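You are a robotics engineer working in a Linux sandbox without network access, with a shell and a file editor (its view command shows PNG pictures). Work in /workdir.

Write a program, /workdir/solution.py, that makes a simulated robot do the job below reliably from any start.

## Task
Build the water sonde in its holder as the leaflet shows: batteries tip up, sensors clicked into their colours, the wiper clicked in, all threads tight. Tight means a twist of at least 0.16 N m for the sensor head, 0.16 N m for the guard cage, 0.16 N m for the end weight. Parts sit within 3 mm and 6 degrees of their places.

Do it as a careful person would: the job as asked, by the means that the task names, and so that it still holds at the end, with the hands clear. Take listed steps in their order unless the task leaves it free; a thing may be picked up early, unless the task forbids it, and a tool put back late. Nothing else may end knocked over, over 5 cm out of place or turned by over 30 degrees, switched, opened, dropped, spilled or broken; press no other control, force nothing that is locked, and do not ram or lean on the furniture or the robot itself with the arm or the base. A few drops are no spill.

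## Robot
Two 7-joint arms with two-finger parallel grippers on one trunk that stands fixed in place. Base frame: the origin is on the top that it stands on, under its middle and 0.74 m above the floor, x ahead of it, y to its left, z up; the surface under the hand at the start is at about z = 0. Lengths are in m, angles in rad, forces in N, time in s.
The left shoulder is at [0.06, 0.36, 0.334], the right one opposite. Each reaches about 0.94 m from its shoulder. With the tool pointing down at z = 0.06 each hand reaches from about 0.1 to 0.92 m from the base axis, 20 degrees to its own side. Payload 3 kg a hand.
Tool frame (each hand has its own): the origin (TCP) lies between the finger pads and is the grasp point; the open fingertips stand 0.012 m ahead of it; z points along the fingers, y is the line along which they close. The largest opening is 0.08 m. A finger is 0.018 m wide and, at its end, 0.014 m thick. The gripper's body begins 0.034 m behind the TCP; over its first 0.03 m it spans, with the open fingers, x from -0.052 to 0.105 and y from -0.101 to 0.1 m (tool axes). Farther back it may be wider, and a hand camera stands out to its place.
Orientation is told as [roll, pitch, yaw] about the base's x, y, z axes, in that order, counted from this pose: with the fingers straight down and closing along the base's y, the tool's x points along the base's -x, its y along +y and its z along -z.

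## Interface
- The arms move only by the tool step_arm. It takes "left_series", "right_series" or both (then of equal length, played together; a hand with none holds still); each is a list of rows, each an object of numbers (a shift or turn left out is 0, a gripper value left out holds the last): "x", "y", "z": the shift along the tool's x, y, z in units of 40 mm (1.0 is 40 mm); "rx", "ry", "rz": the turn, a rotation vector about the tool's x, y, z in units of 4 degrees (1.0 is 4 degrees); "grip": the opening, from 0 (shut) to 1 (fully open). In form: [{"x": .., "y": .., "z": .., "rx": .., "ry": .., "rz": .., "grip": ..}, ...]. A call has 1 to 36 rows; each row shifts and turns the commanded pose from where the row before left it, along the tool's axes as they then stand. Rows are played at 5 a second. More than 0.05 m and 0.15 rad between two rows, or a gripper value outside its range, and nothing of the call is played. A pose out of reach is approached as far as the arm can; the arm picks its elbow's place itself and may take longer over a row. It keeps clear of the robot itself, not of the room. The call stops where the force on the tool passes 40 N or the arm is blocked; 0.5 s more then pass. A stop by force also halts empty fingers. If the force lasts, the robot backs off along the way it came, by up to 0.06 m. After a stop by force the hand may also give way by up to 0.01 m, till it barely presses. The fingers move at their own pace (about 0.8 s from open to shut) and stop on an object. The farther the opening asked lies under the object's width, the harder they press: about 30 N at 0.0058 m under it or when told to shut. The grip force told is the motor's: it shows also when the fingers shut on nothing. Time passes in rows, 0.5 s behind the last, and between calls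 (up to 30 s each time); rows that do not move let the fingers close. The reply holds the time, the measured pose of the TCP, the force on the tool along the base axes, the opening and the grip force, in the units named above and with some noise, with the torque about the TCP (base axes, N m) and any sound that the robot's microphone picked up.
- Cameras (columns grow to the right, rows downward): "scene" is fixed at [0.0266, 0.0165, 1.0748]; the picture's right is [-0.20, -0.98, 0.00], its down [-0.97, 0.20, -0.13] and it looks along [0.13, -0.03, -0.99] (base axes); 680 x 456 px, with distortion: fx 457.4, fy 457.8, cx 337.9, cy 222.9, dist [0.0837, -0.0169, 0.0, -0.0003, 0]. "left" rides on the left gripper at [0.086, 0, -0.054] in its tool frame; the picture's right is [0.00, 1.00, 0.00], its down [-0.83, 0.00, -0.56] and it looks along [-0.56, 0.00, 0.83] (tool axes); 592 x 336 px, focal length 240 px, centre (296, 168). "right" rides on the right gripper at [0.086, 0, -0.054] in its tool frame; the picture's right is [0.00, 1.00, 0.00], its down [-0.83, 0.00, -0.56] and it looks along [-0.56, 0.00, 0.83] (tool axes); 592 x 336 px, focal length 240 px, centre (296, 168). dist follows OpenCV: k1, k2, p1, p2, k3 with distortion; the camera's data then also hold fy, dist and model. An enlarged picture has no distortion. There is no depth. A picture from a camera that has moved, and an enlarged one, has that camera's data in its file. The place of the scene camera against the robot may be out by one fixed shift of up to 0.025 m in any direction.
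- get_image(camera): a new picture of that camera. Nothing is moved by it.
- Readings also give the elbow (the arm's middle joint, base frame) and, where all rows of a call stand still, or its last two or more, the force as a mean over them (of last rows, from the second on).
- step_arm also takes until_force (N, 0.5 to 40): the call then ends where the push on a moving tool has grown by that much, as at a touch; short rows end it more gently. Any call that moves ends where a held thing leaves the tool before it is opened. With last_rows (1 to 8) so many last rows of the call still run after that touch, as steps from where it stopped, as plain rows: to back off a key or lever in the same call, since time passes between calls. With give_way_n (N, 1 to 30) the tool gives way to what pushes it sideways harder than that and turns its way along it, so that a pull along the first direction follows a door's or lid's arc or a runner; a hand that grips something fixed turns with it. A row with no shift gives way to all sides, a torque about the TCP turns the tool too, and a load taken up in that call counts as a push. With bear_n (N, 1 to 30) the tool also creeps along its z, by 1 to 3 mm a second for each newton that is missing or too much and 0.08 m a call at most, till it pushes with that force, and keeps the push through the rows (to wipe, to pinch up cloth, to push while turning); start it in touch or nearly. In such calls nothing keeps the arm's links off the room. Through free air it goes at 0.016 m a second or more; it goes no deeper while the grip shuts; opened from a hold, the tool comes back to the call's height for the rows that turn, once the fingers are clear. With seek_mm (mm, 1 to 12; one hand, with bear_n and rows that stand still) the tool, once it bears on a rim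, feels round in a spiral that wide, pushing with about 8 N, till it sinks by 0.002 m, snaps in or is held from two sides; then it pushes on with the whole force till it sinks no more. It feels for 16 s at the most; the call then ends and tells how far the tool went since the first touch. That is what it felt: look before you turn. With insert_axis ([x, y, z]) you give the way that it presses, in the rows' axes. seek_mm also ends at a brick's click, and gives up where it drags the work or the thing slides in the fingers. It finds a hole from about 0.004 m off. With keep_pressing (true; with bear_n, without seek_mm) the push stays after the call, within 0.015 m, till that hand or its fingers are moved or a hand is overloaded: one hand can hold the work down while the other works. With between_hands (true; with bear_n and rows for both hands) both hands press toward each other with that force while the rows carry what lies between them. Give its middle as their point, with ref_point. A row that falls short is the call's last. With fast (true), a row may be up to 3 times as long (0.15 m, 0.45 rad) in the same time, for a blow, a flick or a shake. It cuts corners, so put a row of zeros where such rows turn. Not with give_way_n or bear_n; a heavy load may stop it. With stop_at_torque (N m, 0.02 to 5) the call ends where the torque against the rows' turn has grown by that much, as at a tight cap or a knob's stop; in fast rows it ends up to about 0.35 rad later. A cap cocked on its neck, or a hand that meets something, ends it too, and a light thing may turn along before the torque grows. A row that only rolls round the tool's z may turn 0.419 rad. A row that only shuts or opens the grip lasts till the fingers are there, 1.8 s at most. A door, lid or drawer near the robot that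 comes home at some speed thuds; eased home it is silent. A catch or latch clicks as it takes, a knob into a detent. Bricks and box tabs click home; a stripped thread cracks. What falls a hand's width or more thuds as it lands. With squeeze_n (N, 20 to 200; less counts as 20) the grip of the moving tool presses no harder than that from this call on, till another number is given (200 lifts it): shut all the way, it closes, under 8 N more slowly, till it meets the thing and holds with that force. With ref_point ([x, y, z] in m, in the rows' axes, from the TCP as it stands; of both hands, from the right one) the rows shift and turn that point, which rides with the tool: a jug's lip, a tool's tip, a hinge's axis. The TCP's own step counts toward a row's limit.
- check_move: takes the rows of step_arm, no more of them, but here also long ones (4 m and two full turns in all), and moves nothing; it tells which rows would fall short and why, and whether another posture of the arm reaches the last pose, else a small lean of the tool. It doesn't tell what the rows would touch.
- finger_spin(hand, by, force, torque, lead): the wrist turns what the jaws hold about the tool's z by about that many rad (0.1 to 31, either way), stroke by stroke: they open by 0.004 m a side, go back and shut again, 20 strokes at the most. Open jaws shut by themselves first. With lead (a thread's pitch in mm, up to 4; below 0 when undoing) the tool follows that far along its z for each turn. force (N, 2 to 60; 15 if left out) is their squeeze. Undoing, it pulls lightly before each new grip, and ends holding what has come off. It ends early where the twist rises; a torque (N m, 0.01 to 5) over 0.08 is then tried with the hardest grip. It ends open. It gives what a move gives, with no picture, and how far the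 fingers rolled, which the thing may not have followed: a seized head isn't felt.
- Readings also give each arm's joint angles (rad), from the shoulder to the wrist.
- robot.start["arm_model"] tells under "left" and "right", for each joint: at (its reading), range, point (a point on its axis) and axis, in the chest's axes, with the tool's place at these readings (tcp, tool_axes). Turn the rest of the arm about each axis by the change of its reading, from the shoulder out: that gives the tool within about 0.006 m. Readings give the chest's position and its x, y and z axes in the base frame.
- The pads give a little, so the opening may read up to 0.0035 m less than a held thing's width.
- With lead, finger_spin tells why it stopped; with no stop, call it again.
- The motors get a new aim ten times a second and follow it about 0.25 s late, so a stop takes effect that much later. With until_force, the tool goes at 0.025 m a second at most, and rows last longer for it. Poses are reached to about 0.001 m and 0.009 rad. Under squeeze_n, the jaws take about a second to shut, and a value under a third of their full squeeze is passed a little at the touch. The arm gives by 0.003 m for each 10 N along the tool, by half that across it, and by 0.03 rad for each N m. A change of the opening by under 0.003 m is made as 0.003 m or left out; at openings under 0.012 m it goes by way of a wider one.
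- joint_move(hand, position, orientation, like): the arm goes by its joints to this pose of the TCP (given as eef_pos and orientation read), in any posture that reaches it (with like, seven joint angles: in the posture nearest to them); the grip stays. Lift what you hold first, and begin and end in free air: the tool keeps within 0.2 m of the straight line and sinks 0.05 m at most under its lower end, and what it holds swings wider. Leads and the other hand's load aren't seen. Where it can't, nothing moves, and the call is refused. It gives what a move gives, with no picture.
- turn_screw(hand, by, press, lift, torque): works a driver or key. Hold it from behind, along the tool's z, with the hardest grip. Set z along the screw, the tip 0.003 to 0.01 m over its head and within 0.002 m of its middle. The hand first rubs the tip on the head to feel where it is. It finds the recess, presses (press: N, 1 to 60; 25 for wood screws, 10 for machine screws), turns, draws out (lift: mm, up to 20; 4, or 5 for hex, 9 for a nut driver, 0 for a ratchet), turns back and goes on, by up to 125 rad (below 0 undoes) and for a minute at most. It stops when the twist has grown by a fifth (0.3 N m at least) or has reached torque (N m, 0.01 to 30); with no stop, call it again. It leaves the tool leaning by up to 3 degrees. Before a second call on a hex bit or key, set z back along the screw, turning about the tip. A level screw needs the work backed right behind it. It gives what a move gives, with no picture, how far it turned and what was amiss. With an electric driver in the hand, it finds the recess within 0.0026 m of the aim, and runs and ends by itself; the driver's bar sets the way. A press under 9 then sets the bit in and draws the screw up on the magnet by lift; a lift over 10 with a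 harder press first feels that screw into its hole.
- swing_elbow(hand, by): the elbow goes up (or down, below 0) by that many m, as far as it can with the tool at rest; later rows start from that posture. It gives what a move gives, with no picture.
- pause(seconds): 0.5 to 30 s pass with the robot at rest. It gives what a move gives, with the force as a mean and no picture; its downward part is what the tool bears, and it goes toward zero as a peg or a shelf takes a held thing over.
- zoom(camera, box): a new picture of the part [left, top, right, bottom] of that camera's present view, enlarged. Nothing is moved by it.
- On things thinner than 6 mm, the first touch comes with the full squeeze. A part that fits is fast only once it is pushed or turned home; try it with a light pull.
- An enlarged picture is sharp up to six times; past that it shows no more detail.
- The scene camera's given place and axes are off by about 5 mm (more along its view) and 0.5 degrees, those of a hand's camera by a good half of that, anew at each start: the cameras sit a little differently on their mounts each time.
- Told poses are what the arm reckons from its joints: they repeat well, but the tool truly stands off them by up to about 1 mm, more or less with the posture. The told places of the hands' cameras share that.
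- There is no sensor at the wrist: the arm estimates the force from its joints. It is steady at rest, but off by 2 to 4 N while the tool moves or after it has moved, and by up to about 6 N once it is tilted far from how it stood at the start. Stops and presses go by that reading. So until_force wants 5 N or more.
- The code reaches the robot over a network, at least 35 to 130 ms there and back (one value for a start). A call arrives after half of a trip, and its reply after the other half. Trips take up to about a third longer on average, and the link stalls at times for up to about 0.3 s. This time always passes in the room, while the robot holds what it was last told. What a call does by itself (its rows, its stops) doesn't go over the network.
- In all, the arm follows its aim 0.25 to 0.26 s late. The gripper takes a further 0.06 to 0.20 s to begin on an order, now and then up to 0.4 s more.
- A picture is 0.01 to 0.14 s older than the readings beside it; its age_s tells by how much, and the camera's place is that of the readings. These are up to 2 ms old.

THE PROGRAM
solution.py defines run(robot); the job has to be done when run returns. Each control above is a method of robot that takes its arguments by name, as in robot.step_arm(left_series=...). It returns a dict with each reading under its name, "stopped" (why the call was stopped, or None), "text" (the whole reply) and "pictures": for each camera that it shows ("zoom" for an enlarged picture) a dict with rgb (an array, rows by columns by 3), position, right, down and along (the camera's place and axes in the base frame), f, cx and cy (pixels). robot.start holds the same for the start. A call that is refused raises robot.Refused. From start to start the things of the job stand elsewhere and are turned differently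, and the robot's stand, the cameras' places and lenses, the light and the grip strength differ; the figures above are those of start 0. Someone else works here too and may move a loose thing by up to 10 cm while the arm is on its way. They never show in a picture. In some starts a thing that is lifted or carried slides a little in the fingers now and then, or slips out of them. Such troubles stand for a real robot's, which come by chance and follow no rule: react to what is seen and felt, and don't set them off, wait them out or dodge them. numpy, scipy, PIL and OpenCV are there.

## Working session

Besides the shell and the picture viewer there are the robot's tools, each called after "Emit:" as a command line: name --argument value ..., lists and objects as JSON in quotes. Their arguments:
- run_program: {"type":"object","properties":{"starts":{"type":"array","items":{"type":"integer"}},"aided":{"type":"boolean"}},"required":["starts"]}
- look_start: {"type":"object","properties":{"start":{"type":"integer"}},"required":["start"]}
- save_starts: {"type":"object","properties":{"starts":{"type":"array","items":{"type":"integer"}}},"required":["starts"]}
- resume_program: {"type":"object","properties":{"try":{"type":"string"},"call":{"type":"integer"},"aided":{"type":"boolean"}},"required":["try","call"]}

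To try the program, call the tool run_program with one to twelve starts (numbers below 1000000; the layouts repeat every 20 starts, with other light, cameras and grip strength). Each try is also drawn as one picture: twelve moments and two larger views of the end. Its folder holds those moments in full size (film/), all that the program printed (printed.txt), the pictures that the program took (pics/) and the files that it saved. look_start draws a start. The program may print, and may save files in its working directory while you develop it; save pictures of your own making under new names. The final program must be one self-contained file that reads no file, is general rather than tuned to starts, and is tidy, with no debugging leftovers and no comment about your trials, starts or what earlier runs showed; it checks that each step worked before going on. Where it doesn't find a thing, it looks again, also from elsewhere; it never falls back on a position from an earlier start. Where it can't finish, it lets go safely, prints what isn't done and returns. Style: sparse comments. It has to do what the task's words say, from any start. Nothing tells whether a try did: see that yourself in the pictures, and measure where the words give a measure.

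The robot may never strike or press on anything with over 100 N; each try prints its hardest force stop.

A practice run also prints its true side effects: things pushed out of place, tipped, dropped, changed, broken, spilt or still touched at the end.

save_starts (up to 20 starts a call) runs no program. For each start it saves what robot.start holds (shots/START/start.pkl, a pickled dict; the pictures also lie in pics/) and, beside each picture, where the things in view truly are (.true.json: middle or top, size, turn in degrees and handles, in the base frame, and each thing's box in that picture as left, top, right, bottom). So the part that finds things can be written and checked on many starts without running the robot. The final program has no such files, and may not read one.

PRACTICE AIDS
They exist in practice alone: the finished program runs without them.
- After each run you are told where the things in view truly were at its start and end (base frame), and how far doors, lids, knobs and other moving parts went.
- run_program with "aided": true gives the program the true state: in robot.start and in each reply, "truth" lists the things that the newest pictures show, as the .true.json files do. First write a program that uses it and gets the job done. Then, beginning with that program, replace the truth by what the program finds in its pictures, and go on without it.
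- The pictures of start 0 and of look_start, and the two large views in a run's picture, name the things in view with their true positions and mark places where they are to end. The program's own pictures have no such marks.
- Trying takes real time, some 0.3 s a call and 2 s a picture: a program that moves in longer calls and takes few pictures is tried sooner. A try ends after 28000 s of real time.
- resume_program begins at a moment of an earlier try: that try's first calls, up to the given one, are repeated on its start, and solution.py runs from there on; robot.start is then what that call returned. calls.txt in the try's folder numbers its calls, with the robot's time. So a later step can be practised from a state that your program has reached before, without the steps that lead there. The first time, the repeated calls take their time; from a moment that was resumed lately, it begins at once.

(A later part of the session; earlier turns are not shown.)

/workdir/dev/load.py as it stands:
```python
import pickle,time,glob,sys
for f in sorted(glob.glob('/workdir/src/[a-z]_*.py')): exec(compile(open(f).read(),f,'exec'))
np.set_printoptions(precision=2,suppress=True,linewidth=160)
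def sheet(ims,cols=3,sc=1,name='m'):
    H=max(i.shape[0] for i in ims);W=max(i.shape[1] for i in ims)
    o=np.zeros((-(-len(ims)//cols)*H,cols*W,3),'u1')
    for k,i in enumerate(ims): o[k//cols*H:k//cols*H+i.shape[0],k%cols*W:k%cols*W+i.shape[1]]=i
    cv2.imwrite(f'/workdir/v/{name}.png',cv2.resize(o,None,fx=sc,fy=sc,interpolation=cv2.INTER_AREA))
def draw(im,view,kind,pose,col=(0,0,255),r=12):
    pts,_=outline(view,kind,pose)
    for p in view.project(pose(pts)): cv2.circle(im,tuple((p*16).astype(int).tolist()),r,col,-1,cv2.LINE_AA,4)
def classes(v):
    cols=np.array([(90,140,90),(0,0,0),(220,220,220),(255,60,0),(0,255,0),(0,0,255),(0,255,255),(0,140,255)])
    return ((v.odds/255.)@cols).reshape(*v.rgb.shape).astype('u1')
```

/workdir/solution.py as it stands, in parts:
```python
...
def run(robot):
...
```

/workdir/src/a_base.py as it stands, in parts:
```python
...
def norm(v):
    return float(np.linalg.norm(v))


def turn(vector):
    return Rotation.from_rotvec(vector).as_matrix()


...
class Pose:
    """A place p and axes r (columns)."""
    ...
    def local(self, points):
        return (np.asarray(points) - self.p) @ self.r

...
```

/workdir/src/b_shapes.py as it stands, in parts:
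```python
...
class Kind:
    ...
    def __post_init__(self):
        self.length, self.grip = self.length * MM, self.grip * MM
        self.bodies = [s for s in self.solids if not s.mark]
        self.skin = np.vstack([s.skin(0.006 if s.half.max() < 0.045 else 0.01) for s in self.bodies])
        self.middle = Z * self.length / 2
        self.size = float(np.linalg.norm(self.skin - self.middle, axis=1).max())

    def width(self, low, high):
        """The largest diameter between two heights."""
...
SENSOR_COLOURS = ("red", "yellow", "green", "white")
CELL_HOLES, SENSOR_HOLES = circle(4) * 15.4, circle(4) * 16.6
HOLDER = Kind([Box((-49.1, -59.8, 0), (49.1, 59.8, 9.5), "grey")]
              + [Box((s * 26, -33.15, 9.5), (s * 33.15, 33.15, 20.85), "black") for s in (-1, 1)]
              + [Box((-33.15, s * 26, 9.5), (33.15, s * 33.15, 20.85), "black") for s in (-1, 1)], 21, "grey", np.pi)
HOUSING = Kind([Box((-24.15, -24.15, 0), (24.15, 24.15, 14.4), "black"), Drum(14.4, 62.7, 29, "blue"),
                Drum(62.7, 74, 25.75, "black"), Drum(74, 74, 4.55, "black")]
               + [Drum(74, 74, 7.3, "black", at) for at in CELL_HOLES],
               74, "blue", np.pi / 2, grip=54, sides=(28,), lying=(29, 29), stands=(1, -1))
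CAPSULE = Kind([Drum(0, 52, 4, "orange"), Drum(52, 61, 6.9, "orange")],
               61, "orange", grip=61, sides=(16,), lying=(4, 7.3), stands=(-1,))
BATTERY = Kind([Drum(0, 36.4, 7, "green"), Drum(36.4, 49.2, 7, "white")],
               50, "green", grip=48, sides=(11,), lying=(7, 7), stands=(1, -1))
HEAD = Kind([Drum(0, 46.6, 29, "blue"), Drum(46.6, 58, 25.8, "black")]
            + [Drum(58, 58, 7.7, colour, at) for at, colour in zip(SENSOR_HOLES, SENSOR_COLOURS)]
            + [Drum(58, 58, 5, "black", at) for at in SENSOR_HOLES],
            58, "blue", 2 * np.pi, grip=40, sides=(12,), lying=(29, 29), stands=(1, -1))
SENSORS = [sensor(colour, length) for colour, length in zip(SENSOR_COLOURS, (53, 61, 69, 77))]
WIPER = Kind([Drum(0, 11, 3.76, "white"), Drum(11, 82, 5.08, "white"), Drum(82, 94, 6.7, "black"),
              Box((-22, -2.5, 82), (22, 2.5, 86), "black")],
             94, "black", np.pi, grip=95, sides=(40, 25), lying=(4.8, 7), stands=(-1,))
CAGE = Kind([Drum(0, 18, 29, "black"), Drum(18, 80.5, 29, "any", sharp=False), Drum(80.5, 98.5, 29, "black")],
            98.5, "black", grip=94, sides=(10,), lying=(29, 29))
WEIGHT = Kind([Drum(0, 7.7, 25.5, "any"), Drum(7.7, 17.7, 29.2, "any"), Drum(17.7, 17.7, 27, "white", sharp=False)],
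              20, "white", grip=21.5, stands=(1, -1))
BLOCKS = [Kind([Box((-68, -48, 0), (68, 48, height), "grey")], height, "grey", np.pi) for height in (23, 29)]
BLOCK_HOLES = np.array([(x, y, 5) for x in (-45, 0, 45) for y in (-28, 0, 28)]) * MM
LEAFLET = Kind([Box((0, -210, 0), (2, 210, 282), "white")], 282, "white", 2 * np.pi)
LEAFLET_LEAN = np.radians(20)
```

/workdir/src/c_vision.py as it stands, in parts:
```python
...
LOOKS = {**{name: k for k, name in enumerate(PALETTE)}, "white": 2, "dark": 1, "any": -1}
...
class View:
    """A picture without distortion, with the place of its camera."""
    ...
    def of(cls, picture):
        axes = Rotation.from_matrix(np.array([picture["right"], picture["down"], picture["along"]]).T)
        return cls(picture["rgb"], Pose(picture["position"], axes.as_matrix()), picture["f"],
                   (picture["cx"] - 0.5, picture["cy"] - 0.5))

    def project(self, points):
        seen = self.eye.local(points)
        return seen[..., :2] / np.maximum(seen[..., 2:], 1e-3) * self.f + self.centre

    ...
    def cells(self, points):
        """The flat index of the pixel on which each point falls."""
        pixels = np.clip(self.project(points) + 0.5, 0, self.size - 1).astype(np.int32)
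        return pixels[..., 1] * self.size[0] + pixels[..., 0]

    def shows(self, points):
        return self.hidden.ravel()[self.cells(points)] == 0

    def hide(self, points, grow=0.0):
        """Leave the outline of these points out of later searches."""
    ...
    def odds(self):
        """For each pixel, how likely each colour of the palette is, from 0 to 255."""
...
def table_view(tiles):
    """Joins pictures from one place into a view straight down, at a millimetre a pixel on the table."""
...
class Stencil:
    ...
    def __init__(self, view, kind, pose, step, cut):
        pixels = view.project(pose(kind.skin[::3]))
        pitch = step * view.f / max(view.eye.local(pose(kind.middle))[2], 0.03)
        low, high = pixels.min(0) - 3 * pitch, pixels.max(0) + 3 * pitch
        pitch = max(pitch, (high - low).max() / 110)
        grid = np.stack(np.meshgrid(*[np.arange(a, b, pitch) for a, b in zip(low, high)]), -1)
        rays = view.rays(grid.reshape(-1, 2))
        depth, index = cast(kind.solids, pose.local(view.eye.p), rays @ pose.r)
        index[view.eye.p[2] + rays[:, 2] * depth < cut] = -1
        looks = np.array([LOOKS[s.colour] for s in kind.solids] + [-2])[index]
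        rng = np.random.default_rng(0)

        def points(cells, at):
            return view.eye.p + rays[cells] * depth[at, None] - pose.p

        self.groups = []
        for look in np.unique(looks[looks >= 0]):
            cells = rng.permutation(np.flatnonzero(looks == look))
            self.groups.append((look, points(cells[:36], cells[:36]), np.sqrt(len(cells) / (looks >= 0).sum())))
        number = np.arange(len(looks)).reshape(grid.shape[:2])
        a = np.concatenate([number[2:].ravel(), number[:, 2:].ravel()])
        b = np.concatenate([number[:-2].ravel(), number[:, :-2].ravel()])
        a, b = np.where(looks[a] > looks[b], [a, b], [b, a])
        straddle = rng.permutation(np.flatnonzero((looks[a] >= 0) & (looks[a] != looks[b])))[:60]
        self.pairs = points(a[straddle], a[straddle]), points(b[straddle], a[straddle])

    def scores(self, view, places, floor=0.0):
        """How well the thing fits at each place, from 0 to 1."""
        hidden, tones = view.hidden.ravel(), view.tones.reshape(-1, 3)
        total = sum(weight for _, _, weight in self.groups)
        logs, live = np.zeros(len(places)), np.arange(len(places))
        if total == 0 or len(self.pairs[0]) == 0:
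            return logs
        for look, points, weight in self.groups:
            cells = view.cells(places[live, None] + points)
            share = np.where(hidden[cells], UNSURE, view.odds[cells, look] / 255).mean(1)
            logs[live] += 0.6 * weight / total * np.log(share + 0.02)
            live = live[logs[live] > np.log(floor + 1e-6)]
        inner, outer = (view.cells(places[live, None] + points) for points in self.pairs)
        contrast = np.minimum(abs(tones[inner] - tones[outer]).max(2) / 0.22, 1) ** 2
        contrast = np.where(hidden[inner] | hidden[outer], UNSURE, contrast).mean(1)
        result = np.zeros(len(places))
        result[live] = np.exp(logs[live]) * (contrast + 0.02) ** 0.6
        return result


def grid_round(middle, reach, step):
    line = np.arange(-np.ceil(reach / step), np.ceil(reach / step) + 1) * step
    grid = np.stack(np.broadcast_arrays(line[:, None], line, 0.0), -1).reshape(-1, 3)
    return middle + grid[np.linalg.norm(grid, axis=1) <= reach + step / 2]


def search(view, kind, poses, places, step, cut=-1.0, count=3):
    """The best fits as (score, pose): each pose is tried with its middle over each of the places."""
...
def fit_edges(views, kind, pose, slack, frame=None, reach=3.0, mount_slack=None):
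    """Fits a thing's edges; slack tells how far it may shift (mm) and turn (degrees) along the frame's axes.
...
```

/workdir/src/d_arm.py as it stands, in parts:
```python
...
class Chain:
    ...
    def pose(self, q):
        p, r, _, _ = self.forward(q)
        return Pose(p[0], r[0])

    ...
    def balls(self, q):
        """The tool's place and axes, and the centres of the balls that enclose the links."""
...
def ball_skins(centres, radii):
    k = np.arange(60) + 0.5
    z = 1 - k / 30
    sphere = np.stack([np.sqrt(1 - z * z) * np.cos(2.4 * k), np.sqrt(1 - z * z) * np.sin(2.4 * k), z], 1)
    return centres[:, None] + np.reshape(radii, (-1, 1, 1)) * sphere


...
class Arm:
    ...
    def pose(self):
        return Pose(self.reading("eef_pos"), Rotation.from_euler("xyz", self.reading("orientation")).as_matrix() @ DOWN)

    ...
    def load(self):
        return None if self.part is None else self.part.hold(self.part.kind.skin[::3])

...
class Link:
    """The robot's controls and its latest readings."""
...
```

View /workdir/v/m.png

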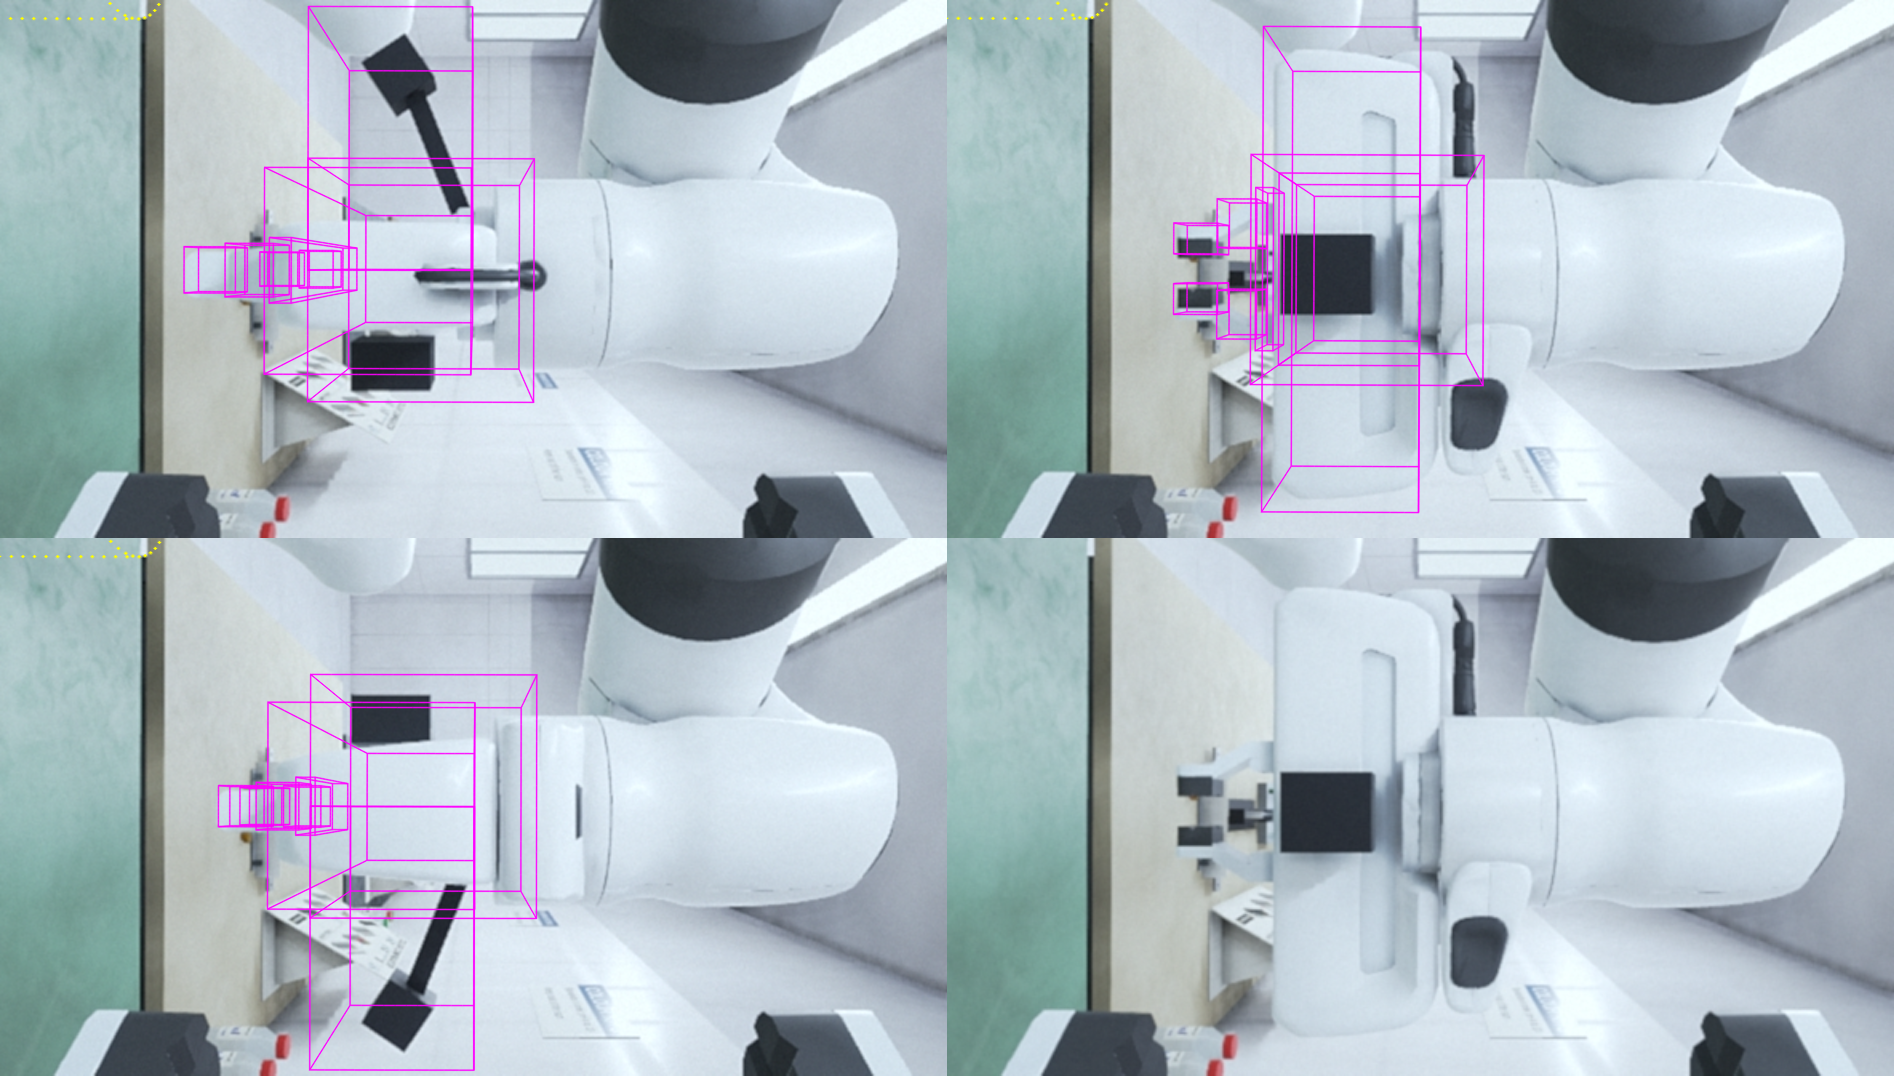

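```bash
cd /workdir && python - <<'E'
s=open('src/b_shapes.py').read()
s=s.replace('''        self.size = float(np.linalg.norm(self.skin - self.middle, axis=1).max())
''','''        self.size = float(np.linalg.norm(self.skin - self.middle, axis=1).max())
        self.step = float(np.clip(max(min(s.half[:2].max() for s in self.bodies[:2]) / 4.5, self.size / 18), 0.003, 0.014))
''')
open('src/b_shapes.py','w').write(s)
E
cat > src/e_world.py <<'E'


# ---------------------------------------------------------------- the things on the table

@dataclass(eq=False)
class Thing:
    name: str
    kind: Kind
    pose: Pose = None        # None while it is not found
    hold: Pose = None        # its pose in the tool's frame while a hand has it
    built: bool = False

    @property
    def middle(self):
        return self.pose(self.kind.middle)

    @property
    def skin(self):
        return self.pose(self.kind.skin)


def spins(kind, period):
    count = max(1, int(np.ceil(period * kind.size / (2 * kind.step))))
    return [turn(Z * period * k / count) for k in range(count)]


def standing(kind, floor=0.0, end=1):
    r = np.eye(3) if end > 0 else turn(X * np.pi)
    return [Pose(Z * (floor + (end < 0) * kind.length), spin @ r) for spin in spins(kind, kind.period)]


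def lying(kind, floor=0.0):
    if not kind.lying:
        return []
    low, high = np.array(kind.lying) * MM
    r = turn(X * np.arccos((high - low) / kind.length))
    return [Pose(Z * (floor + low), spin @ r) for spin in spins(kind, 2 * np.pi)]


def cued(view, kind, places, height):
    """The places round which the kind's cue colour shows."""
    cue = np.uint8(view.odds[:, LOOKS[kind.cue]].reshape(view.hidden.shape) > 128) & (1 - view.hidden)
    apart = cv2.distanceTransform(1 - cv2.morphologyEx(cue, cv2.MORPH_OPEN, np.ones((3, 3), np.uint8)), cv2.DIST_L2, 3)
    spots = places * [1, 1, 0] + Z * height
    depth = view.eye.local(spots)[:, 2]
    return places[(apart.ravel()[view.cells(spots)] * depth / view.f < 0.7 * kind.size) & (depth > 0.03)
                  & (abs(view.project(spots) - view.size / 2) < view.size / 2).all(1)]
E
cat > dev/t2.py <<'E'
exec(open('dev/load.py').read())
def truth(d):
    out={}
    for t in d['tiles']:
        for x in t['truth']: out[(x['name'],tuple(np.round(x['centre'],3)))]=x
    return list(out.values())
KN={'battery housing':HOUSING,'green battery':BATTERY,'drying capsule':CAPSULE,'sensor head':HEAD,'acidity sensor':SENSORS[0],'conductivity sensor':SENSORS[1],'oxygen sensor':SENSORS[2],'turbidity sensor':SENSORS[3],'wiper':WIPER,'guard cage':CAGE,'end weight':WEIGHT,'leaflet':LEAFLET,'cell block':BLOCKS[0],'holder':HOLDER}
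if __name__=='__main__':
  for n in sys.argv[1:]:
    d=pickle.load(open(f'data/{n}.pkl','rb')); T=truth(d)
    v=table_view([View.of(t) for t in d['tiles']]); im=v.rgb[...,::-1].copy()
    st=dict(d['start']); st['pictures']={'left':d['hand'][1],'right':d['hand'][5],'scene':d['full']}
    class R: start=st
    L=Link(R); L.readings=d['last']
    for a in L.arms:
        _,_,b=a.chain.balls(a.q)
        for s in ball_skins(np.vstack([b[0],a.chain.shoulder]),np.append(BALL_RADII,.085)): v.hide(s)
        for s in ARM_BASE[:2]: v.hide(s.skin(1.)+a.chain.shoulder*[1,1,0])
    for s in POST: v.hide(s.skin(1.))
    print('start',n)
    for name,k in KN.items():
        t=time.time()
        P=lying(k) if k in (WIPER,CAGE) else standing(k,0.005 if k in SENSORS+[CAPSULE] else 0)
        if k is LEAFLET: P=[Pose(0*Z,turn(Z*y)@turn(Y*LEAFLET_LEAN)) for y in np.arange(-.3,.31,.1)]
        g=grid_round(np.array([.35,0,0]),.8,k.step); g=g[(g[:,0]>.05)&(g[:,0]<.72)&(abs(g[:,1])<.68)]
        g=cued(v,k,g,P[0](k.middle)[2])
        F=search(v,k,P,g,k.step,0.026 if k in SENSORS+[CAPSULE] else -1,5 if k is BATTERY else 3)
        tr=np.array([x['centre'] for x in T if x['name']==name]+[[9,9,9]])
        o=[]
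        for s,p in F:
            e=p(k.middle)-tr; e=e[np.linalg.norm(e,axis=1).argmin()]
            o.append(f'{s:.2f}'+(f'({e[0]*1e3:.0f},{e[1]*1e3:.0f})' if norm(e[:2])<.06 else f'@{p(k.middle)[0]:.2f},{p(k.middle)[1]:.2f}'))
        if F: draw(im,v,k,F[0][1])
        print(f'  {name[:12]:12} {k.step*1e3:.0f} {len(P):3} {len(g):5} {time.time()-t:.1f}s',*o)
        if k is LEAFLET or 0: pass
    im[v.hidden>0]//=2
    cv2.imwrite('v/m.png',im)
E
python dev/t2.py 21 20
```

```text
start 21
  battery hous 5   8  1611 0.5s 0.92(11,-2) 0.74@0.26,-0.11 0.64(8,5)
  green batter 3   1  1559 0.0s 0.87(12,-2) 0.86(12,-1) 0.80(11,-1) 0.80(9,-2) 0.50@0.37,-0.33
  drying capsu 3   1   584 0.0s 1.00(10,-1) 0.85(13,-1) 0.53(3,-6)
  sensor head  6  23  1088 0.3s 0.88(9,1) 0.46@0.40,0.08 0.36@0.40,0.07
  acidity sens 3   1  1166 0.0s 0.84@0.27,-0.10 0.83(8,-1) 0.57@0.28,-0.11
  conductivity 3   1  4994 0.1s 0.84@0.25,-0.09 0.78(7,-1) 0.56@0.26,-0.08
  oxygen senso 3   1  2369 0.0s 0.83@0.24,-0.11 0.77(8,-1) 0.51@0.25,-0.11
  turbidity se 3   1 36903 0.3s 0.78(9,-1) 0.71@0.26,-0.12 0.58@0.65,-0.31
  wiper        3  50 16992 6.1s 0.77(6,-3) 0.48@0.67,-0.21 0.45@0.67,-0.26
  guard cage   6  28  4492 0.6s 0.82(8,1) 0.80(8,1) 0.50@0.31,-0.10
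  end weight   6   1  8926 0.1s 0.76(9,-3) 0.74@0.39,-0.10 0.71@0.66,-0.32
  leaflet      14   7  4500 0.4s 0.65@0.65,-0.14 0.52@0.71,-0.13 0.51@0.65,-0.07
  cell block   14  10  2758 0.3s 0.79@0.51,0.18 0.69@0.39,-0.11 0.64@0.68,-0.29
  holder       7  17  9483 1.5s 0.92@0.39,-0.10 0.57@0.38,-0.10 0.48@0.39,-0.08
start 20
  battery hous 5   8  2647 0.5s 0.90(17,-5) 0.64@0.14,0.11 0.62(24,0)
  green batter 3   1  1700 0.0s 0.87(21,-1) 0.86(23,-5) 0.85(21,-5) 0.85(17,-5) 0.48@0.36,-0.22
  drying capsu 3   1   747 0.0s 0.86(17,-4) 0.56@0.71,-0.04 0.46@0.71,-0.05
  sensor head  6  23  1801 0.3s 0.81(18,-5) 0.46@0.13,0.22 0.37@0.13,0.22
  acidity sens 3   1  2008 0.0s 0.85@0.14,0.10 0.75(22,-7) 0.54@0.14,0.11
  conductivity 3   1  3135 0.1s 0.81(22,-8) 0.71@0.16,0.11 0.53@0.17,0.12
  oxygen senso 3   1  2687 0.0s 0.72@0.15,0.13 0.71(22,-8) 0.48@0.15,0.14
  turbidity se 3   1 49043 0.4s 0.85(24,-8) 0.70@0.13,0.11 0.63@0.57,0.05
  wiper        3  50 20292 8.1s 0.76(23,-12) 0.59@0.59,-0.17 0.53@0.69,0.12
  guard cage   6  28  5603 0.7s 0.78(19,-7) 0.78(19,-7) 0.66@0.15,0.17
  end weight   6   1 11208 0.1s 0.79@0.30,-0.01 0.73(18,-3) 0.65@0.68,-0.42
  leaflet      14   7  4656 0.5s 0.73@0.57,-0.05 0.58@0.58,-0.06 0.56@0.60,0.01
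  cell block   14  10  3240 0.3s 0.88@0.28,0.29 0.71@0.37,-0.22 0.62@0.61,-0.19
  holder       7  17 11264 1.8s 0.86@0.30,-0.01 0.61@0.31,-0.01 0.51@0.29,0.31
```

View /workdir/v/m.png

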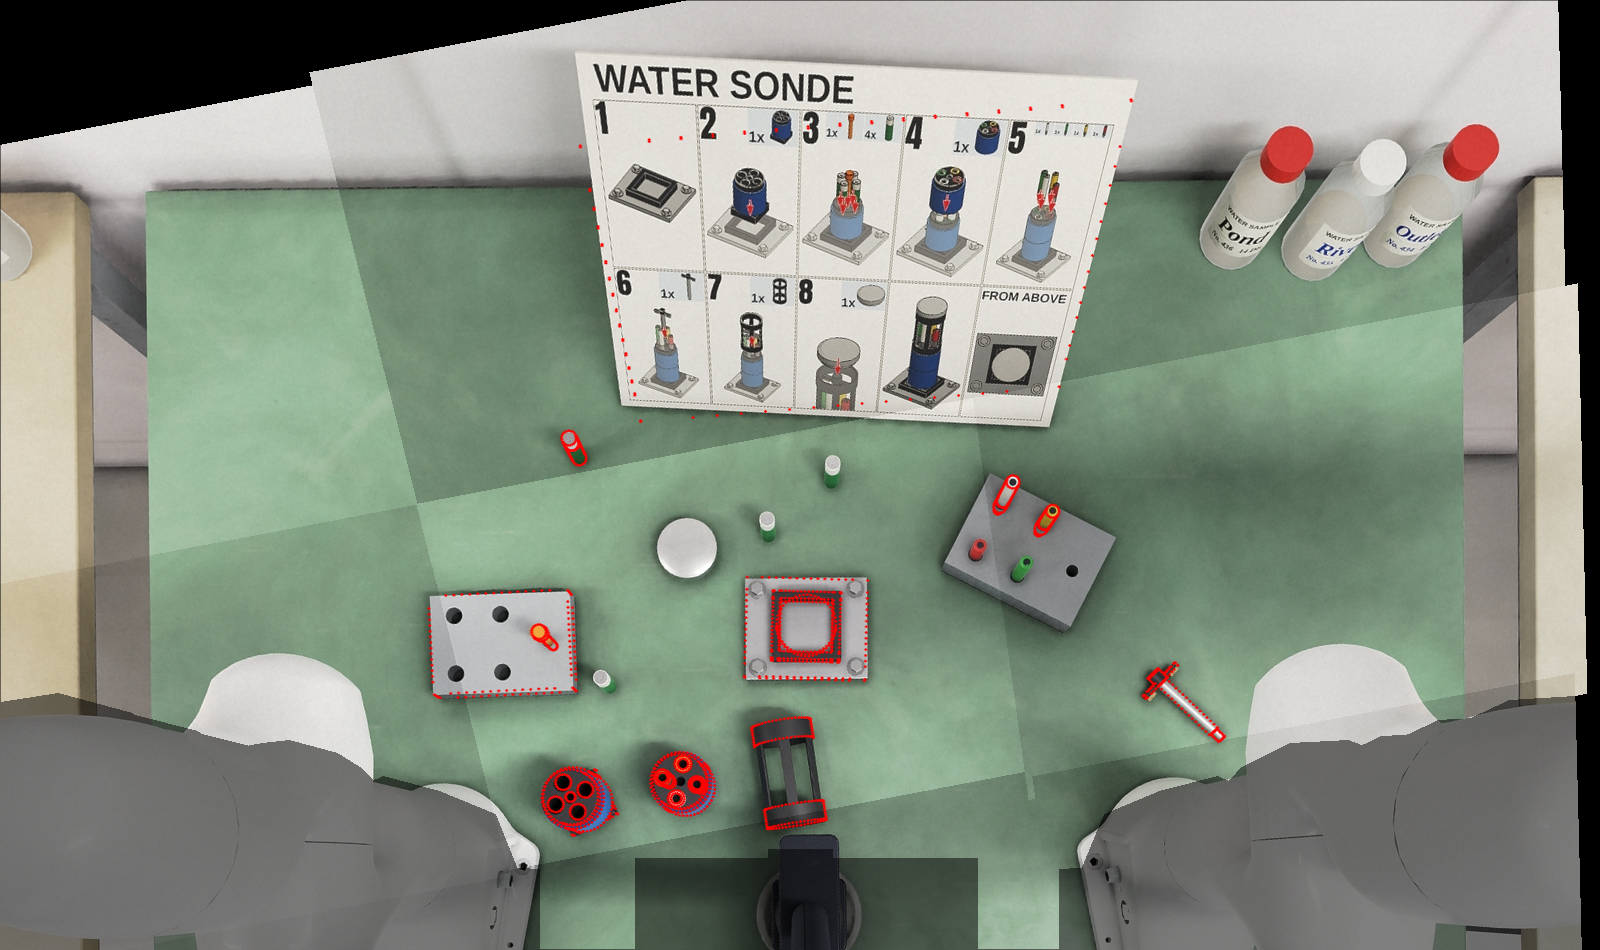

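```bash
cd /workdir && python - <<'E'
s=open('src/c_vision.py').read()
s=s.replace('''        self.pairs = points(a[straddle], a[straddle]), points(b[straddle], a[straddle])
''','''        self.pairs = points(a[straddle], a[straddle]), points(b[straddle], a[straddle])
        self.outside = index[b[straddle]] < 0
        self.ground = [LOOKS["mat"]] + [LOOKS["grey"]] * (cut > 0)
''')
s=s.replace('''        result = np.zeros(len(places))
        result[live] = np.exp(logs[live]) * (contrast + 0.02) ** 0.6
''','''        outer = outer[:, self.outside]
        ground = np.where(hidden[outer], 0.6, view.odds[outer[..., None], self.ground].sum(2) / 255)
        result = np.zeros(len(places))
        result[live] = np.exp(logs[live]) * (contrast + 0.02) ** 0.6 * ((ground.sum(1) + 1) / (outer.shape[1] + 1)) ** 0.35
''')
open('src/c_vision.py','w').write(s)
s=open('src/b_shapes.py').read()
s=s.replace("max(min(s.half[:2].max() for s in self.bodies[:2]) / 4.5, self.size / 18), 0.003, 0.014)","max(min(s.half[:2].max() for s in self.bodies[:2]) / 4.5, self.size / 18), 0.003, 0.009)")
s=s.replace('BLOCK_HOLES = np.array([(x, y, 5) for x in (-45, 0, 45) for y in (-28, 0, 28)]) * MM\n','HOLE_FLOOR = 5 * MM\n')
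s=s.replace('LEAFLET_LEAN = np.radians(20)\n','LEAFLET_LEAN = turn(Y * np.radians(20))\n')
open('src/b_shapes.py','w').write(s)
E
cat >> src/e_world.py <<'E'


class World:
    """What is known of the table."""

    def __init__(self):
        self.leaflet, self.holder = Thing("leaflet", LEAFLET), Thing("holder", HOLDER)
        self.blocks = [Thing("block", BLOCKS[1]) for _ in range(2)]
        self.housing, self.capsule = Thing("battery housing", HOUSING), Thing("drying capsule", CAPSULE)
        self.batteries = [Thing("battery", BATTERY) for _ in CELL_HOLES]
        self.head = Thing("sensor head", HEAD)
        self.sensors = [Thing(colour + " sensor", kind) for colour, kind in zip(SENSOR_COLOURS, SENSORS)]
        self.wiper, self.cage, self.weight = Thing("wiper", WIPER), Thing("guard cage", CAGE), Thing("end weight", WEIGHT)
        self.parts = [self.housing, self.capsule, *self.batteries, self.head, *self.sensors, self.wiper, self.cage, self.weight]
        self.things = [self.leaflet, self.holder, *self.blocks, self.head, self.housing, self.cage, self.weight,
                       self.capsule, *self.batteries, self.wiper, *self.sensors]
        self.strangers = np.zeros((0, 3))

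    def placed(self, but=()):
        return [t for t in self.things if t.pose is not None and t.hold is None and t not in but]

    def lost(self):
        return [t for t in self.things if t.pose is None and t.hold is None]

    def block_under(self, point):
        return next((b for b in self.blocks if b.pose is not None and self.covers(b, point[None])[0]), None)

    @staticmethod
    def covers(support, places):
        return (abs(support.pose.local(places))[:, :2] < support.kind.bodies[0].half[:2]).all(1)

    def hide(self, view, things):
        for thing in things:
            if thing not in self.blocks:
                view.hide(thing.skin[::2], 0.002)

    def find(self, view, thing, middle, reach):
        """The best fit (score, pose) of a thing within reach of a point, however it rests there."""
        kind = thing.kind
        places = grid_round(middle * [1, 1, 0], reach, kind.step)
        places = places[(abs(places[:, :2] - TABLE_MIDDLE) < TABLE_HALF).all(1)]
        if kind is LEAFLET:
            rests = [([Pose(0 * Z, turn(Z * yaw) @ LEAFLET_LEAN) for yaw in np.arange(-0.5, 0.51, 0.05)], places, -1)]
        else:
            rests = []
            for block in (b for b in self.blocks if b.pose is not None and b is not thing):
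                over, top = self.covers(block, places), block.kind.length
                if kind is CAPSULE or kind in SENSORS:
                    rests.append((standing(kind, HOLE_FLOOR), places[over], top))
                if kind.lying and kind.size < 0.06:
                    rests.append((lying(kind, top), places[over], top))
                places = places[~over]
            rests += [(standing(kind, 0.0, end), places, -1) for end in kind.stands] + [(lying(kind), places, -1)]
        fits = [(0.0, None)]
        for poses, places, cut in rests:
            if poses and len(places):
                places = cued(view, kind, places, poses[0](kind.middle)[2])
                fits += search(view, kind, poses, places, kind.step, cut) if len(places) else []
        return max(fits, key=lambda fit: fit[0])

    def spot(self, view):
        """Looks over a whole view for the things that are lost."""
        self.hide(view, self.placed())
        for thing in self.lost():
            score, pose = self.find(view, thing, np.append(TABLE_MIDDLE, 0), 1.0)
            thing.score = score
            if score > FOUND:
                thing.pose = fit_edges([view], thing.kind, pose, [3, 3, 0, 0, 0, 3], reach=thing.kind.step / MM)[0]
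                self.hide(view, [thing])
                if thing is self.capsule and (block := self.block_under(thing.middle)):
                    block.kind = BLOCKS[0]
E
python - <<'E'
s=open('/workdir/src/e_world.py').read()
s=s.replace('''@dataclass(eq=False)
class Thing:''','''TABLE_MIDDLE, TABLE_HALF = np.array([0.42, 0.0]), np.array([0.41, 0.68])
FOUND = 0.55


@dataclass(eq=False)
class Thing:''')
open('/workdir/src/e_world.py','w').write(s)
E
cat > dev/t3.py <<'E'
exec(open('dev/t2.py').read().split("if __name__")[0])
for n in sys.argv[1:]:
    d=pickle.load(open(f'data/{n}.pkl','rb')); T=truth(d)
    v=table_view([View.of(t) for t in d['tiles']]); im=v.rgb[...,::-1].copy()
    st=dict(d['start']); st['pictures']={'left':d['hand'][1],'right':d['hand'][5],'scene':d['full']}
    class R: start=st
    L=Link(R); L.readings=d['last']
    for a in L.arms:
        _,_,b=a.chain.balls(a.q)
        for s in ball_skins(np.vstack([b[0],a.chain.shoulder]),np.append(BALL_RADII,.085)): v.hide(s)
    for s in POST[:3]: v.hide(s.skin(1.))
    W=World(); t=time.time(); W.spot(v); o=[]
    for th in W.things:
        if th.pose is None: o.append(f'{th.name} LOST {th.score:.2f}'); continue
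        draw(im,v,th.kind,th.pose)
        tr=np.array([x['centre'] for x in T if KN.get(x['name']) is th.kind]+[[9,9,9]])
        e=th.middle-tr; e=e[np.linalg.norm(e,axis=1).argmin()]
        o.append(f'{th.name[:4]} {th.score:.2f}'+(f'({e[0]*1e3:.0f},{e[1]*1e3:.0f},{e[2]*1e3:.0f})' if norm(e)<1 else ''))
    print('start',n,f'{time.time()-t:.1f}s',*o)
    im[v.hidden>0]//=2
    cv2.imwrite('v/m.png',im)
E
python dev/t3.py 21 22 23 24 25 20
```

```text
start 21 27.0s leaf 0.64 hold 0.88 bloc 0.77 bloc 0.67 sens 0.80(9,0,0) batt 0.83(10,-1,0) guar 0.78(8,1,0) end  0.74(7,-2,0) dryi 0.77(10,-2,-0) batt 0.79(12,-1,0) batt 0.79(11,-2,0) batt 0.74(9,-2,0) batt 0.73(10,-1,0) wipe 0.71(7,-2,-0) red sensor LOST 0.48 yell 0.61(7,-0,-0) gree 0.55(7,0,-1) whit 0.71(8,-1,-1)
start 22 45.9s leaf 0.75 hold 0.85 bloc 0.74 bloc 0.61 sens 0.80(0,14,0) batt 0.88(6,9,0) guar 0.72(5,5,0) end  0.64(0,12,0) dryi 0.72(7,16,-0) batt 0.81(7,11,0) batt 0.80(5,12,0) batt 0.74(1,13,0) batt 0.73(5,13,0) wipe 0.71(-2,0,-0) red  0.63(-1,5,-1) yellow sensor LOST 0.53 gree 0.66(-2,4,-1) whit 0.75(2,4,-1)
start 23 39.1s leaf 0.74 hold 0.81 bloc 0.83 block LOST 0.47 sens 0.77(8,20,0) batt 0.84(16,20,0) guar 0.78(13,11,0) end  0.66(8,15,0) dryi 0.70(10,20,-0) batt 0.78(16,25,0) batt 0.79(15,18,0) batt 0.77(8,24,0) batt 0.76(16,26,0) wipe 0.76(11,15,-0) red sensor LOST 0.22 yellow sensor LOST 0.29 green sensor LOST 0.30 whit 0.59(44,559,-15)
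start 24 36.8s leaf 0.76 hold 0.73 bloc 0.75 block LOST 0.51 sens 0.71(21,-4,0) batt 0.83(19,12,0) guar 0.77(11,-6,0) end  0.67(11,-2,0) dryi 0.73(19,4,-0) batt 0.80(19,0,0) batt 0.78(13,9,0) batt 0.76(22,2,0) batt 0.72(28,4,0) wipe 0.67(17,-10,-0) red sensor LOST 0.00 yellow sensor LOST 0.28 green sensor LOST 0.35 whit 0.59(78,562,-15)
start 25 25.9s leaf 0.61 hold 0.90 bloc 0.80 bloc 0.74 sens 0.80(8,-1,0) batt 0.85(9,-0,0) guar 0.81(8,-1,0) end  0.76(8,-1,0) dryi 0.74(9,-0,-0) batt 0.80(10,1,0) batt 0.78(9,-0,0) batt 0.78(9,0,0) battery LOST 0.45 wipe 0.66(8,0,-0) red  0.68(6,-0,-1) yell 0.64(6,0,-0) gree 0.65(7,-0,-1) whit 0.72(10,-1,-1)
start 20 53.2s leaf 0.75 hold 0.82 bloc 0.84 bloc 0.71 sens 0.73(17,-6,0) batt 0.79(16,-5,-0) guar 0.73(18,-7,0) end  0.65(20,-4,0) dryi 0.68(17,-3,-0) batt 0.78(21,-5,0) batt 0.77(21,-1,0) batt 0.76(23,-4,0) batt 0.76(17,-4,0) wipe 0.68(23,-12,-0) red  0.57(21,-7,-1) yellow sensor LOST 0.52 gree 0.62(21,-7,-1) whit 0.78(24,-7,-1)
```

```bash
cd /workdir && cat >> dev/t3.py <<'E'
    c=v.project(np.array([x['centre'] for x in T if x['name']=='oxygen sensor'][0])).astype(int)
    crops=globals().get('crops',[])+[cv2.resize(a[c[1]-130:c[1]+130,c[0]-130:c[0]+130],None,fx=1.7,fy=1.7) for a in (im,classes(v))]
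    sheet(crops,4,name='n')
E
python - <<'E'
import sys,cProfile,pstats
sys.argv=['x','24','25']
src=open('/workdir/dev/t3.py').read().replace("W=World();","""W=World(); f0=W.find
    def f1(v,th,*a):
        t=time.time(); r=f0(v,th,*a); print(th.name[:6],round(time.time()-t,1),end='; '); return r
    W.find=f1;""")
cProfile.run(src,'/tmp/p')
pstats.Stats('/tmp/p').sort_stats('tottime').print_stats(8)
E
```

```text
leafle 5.1; holder 2.3; block 1.4; block 1.3; sensor 1.2; batter 0.6; guard  1.0; end we 0.2; drying 0.5; batter 0.5; batter 0.5; batter 0.4; batter 0.4; wiper 8.7; red se 0.2; yellow 1.5; green  0.3; white  14.0; start 24 40.3s leaf 0.76 hold 0.73 bloc 0.75 block LOST 0.51 sens 0.71(21,-4,0) batt 0.83(19,12,0) guar 0.77(11,-6,0) end  0.67(11,-2,0) dryi 0.73(19,4,-0) batt 0.80(19,0,0) batt 0.78(13,9,0) batt 0.76(22,2,0) batt 0.72(28,4,0) wipe 0.67(17,-10,-0) red sensor LOST 0.00 yellow sensor LOST 0.28 green sensor LOST 0.35 whit 0.59(78,562,-15)
leafle 4.3; holder 1.6; block 1.0; block 0.9; sensor 0.8; batter 0.7; guard  0.7; end we 0.1; drying 0.4; batter 0.4; batter 0.4; batter 0.3; batter 0.2; wiper 5.6; red se 0.6; yellow 0.3; green  0.4; white  8.5; start 25 27.6s leaf 0.61 hold 0.90 bloc 0.80 bloc 0.74 sens 0.80(8,-1,0) batt 0.85(9,-0,0) guar 0.81(8,-1,0) end  0.76(8,-1,0) dryi 0.74(9,-0,-0) batt 0.80(10,1,0) batt 0.78(9,-0,0) batt 0.78(9,0,0) battery LOST 0.45 wipe 0.66(8,0,-0) red  0.68(6,-0,-1) yell 0.64(6,0,-0) gree 0.65(7,-0,-1) whit 0.72(10,-1,-1)
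Fri Jan  1 21:44:20 2027    /tmp/p

         4777529 function calls (4761098 primitive calls) in 69.276 seconds

   Ordered by: internal time
   List reduced from 2413 to 8 due to restriction <8>

   ncalls  tottime  percall  cumtime  percall filename:lineno(function)
     9171   15.660    0.002   52.461    0.006 /workdir/src/c_vision.py:135(scores)
    46093   11.377    0.000   18.023    0.000 /workdir/src/c_vision.py:35(project)
   152684   11.177    0.000   11.177    0.000 {method 'reduce' of 'numpy.ufunc' objects}
    65258    7.296    0.000    7.307    0.000 /workdir/src/a_base.py:71(local)
    27423    3.841    0.000   16.348    0.001 /workdir/src/c_vision.py:147(<genexpr>)
     9171    1.849    0.000    8.098    0.001 /workdir/src/c_vision.py:107(__init__)
    35290    1.582    0.000   24.286    0.001 /workdir/src/c_vision.py:42(cells)
```

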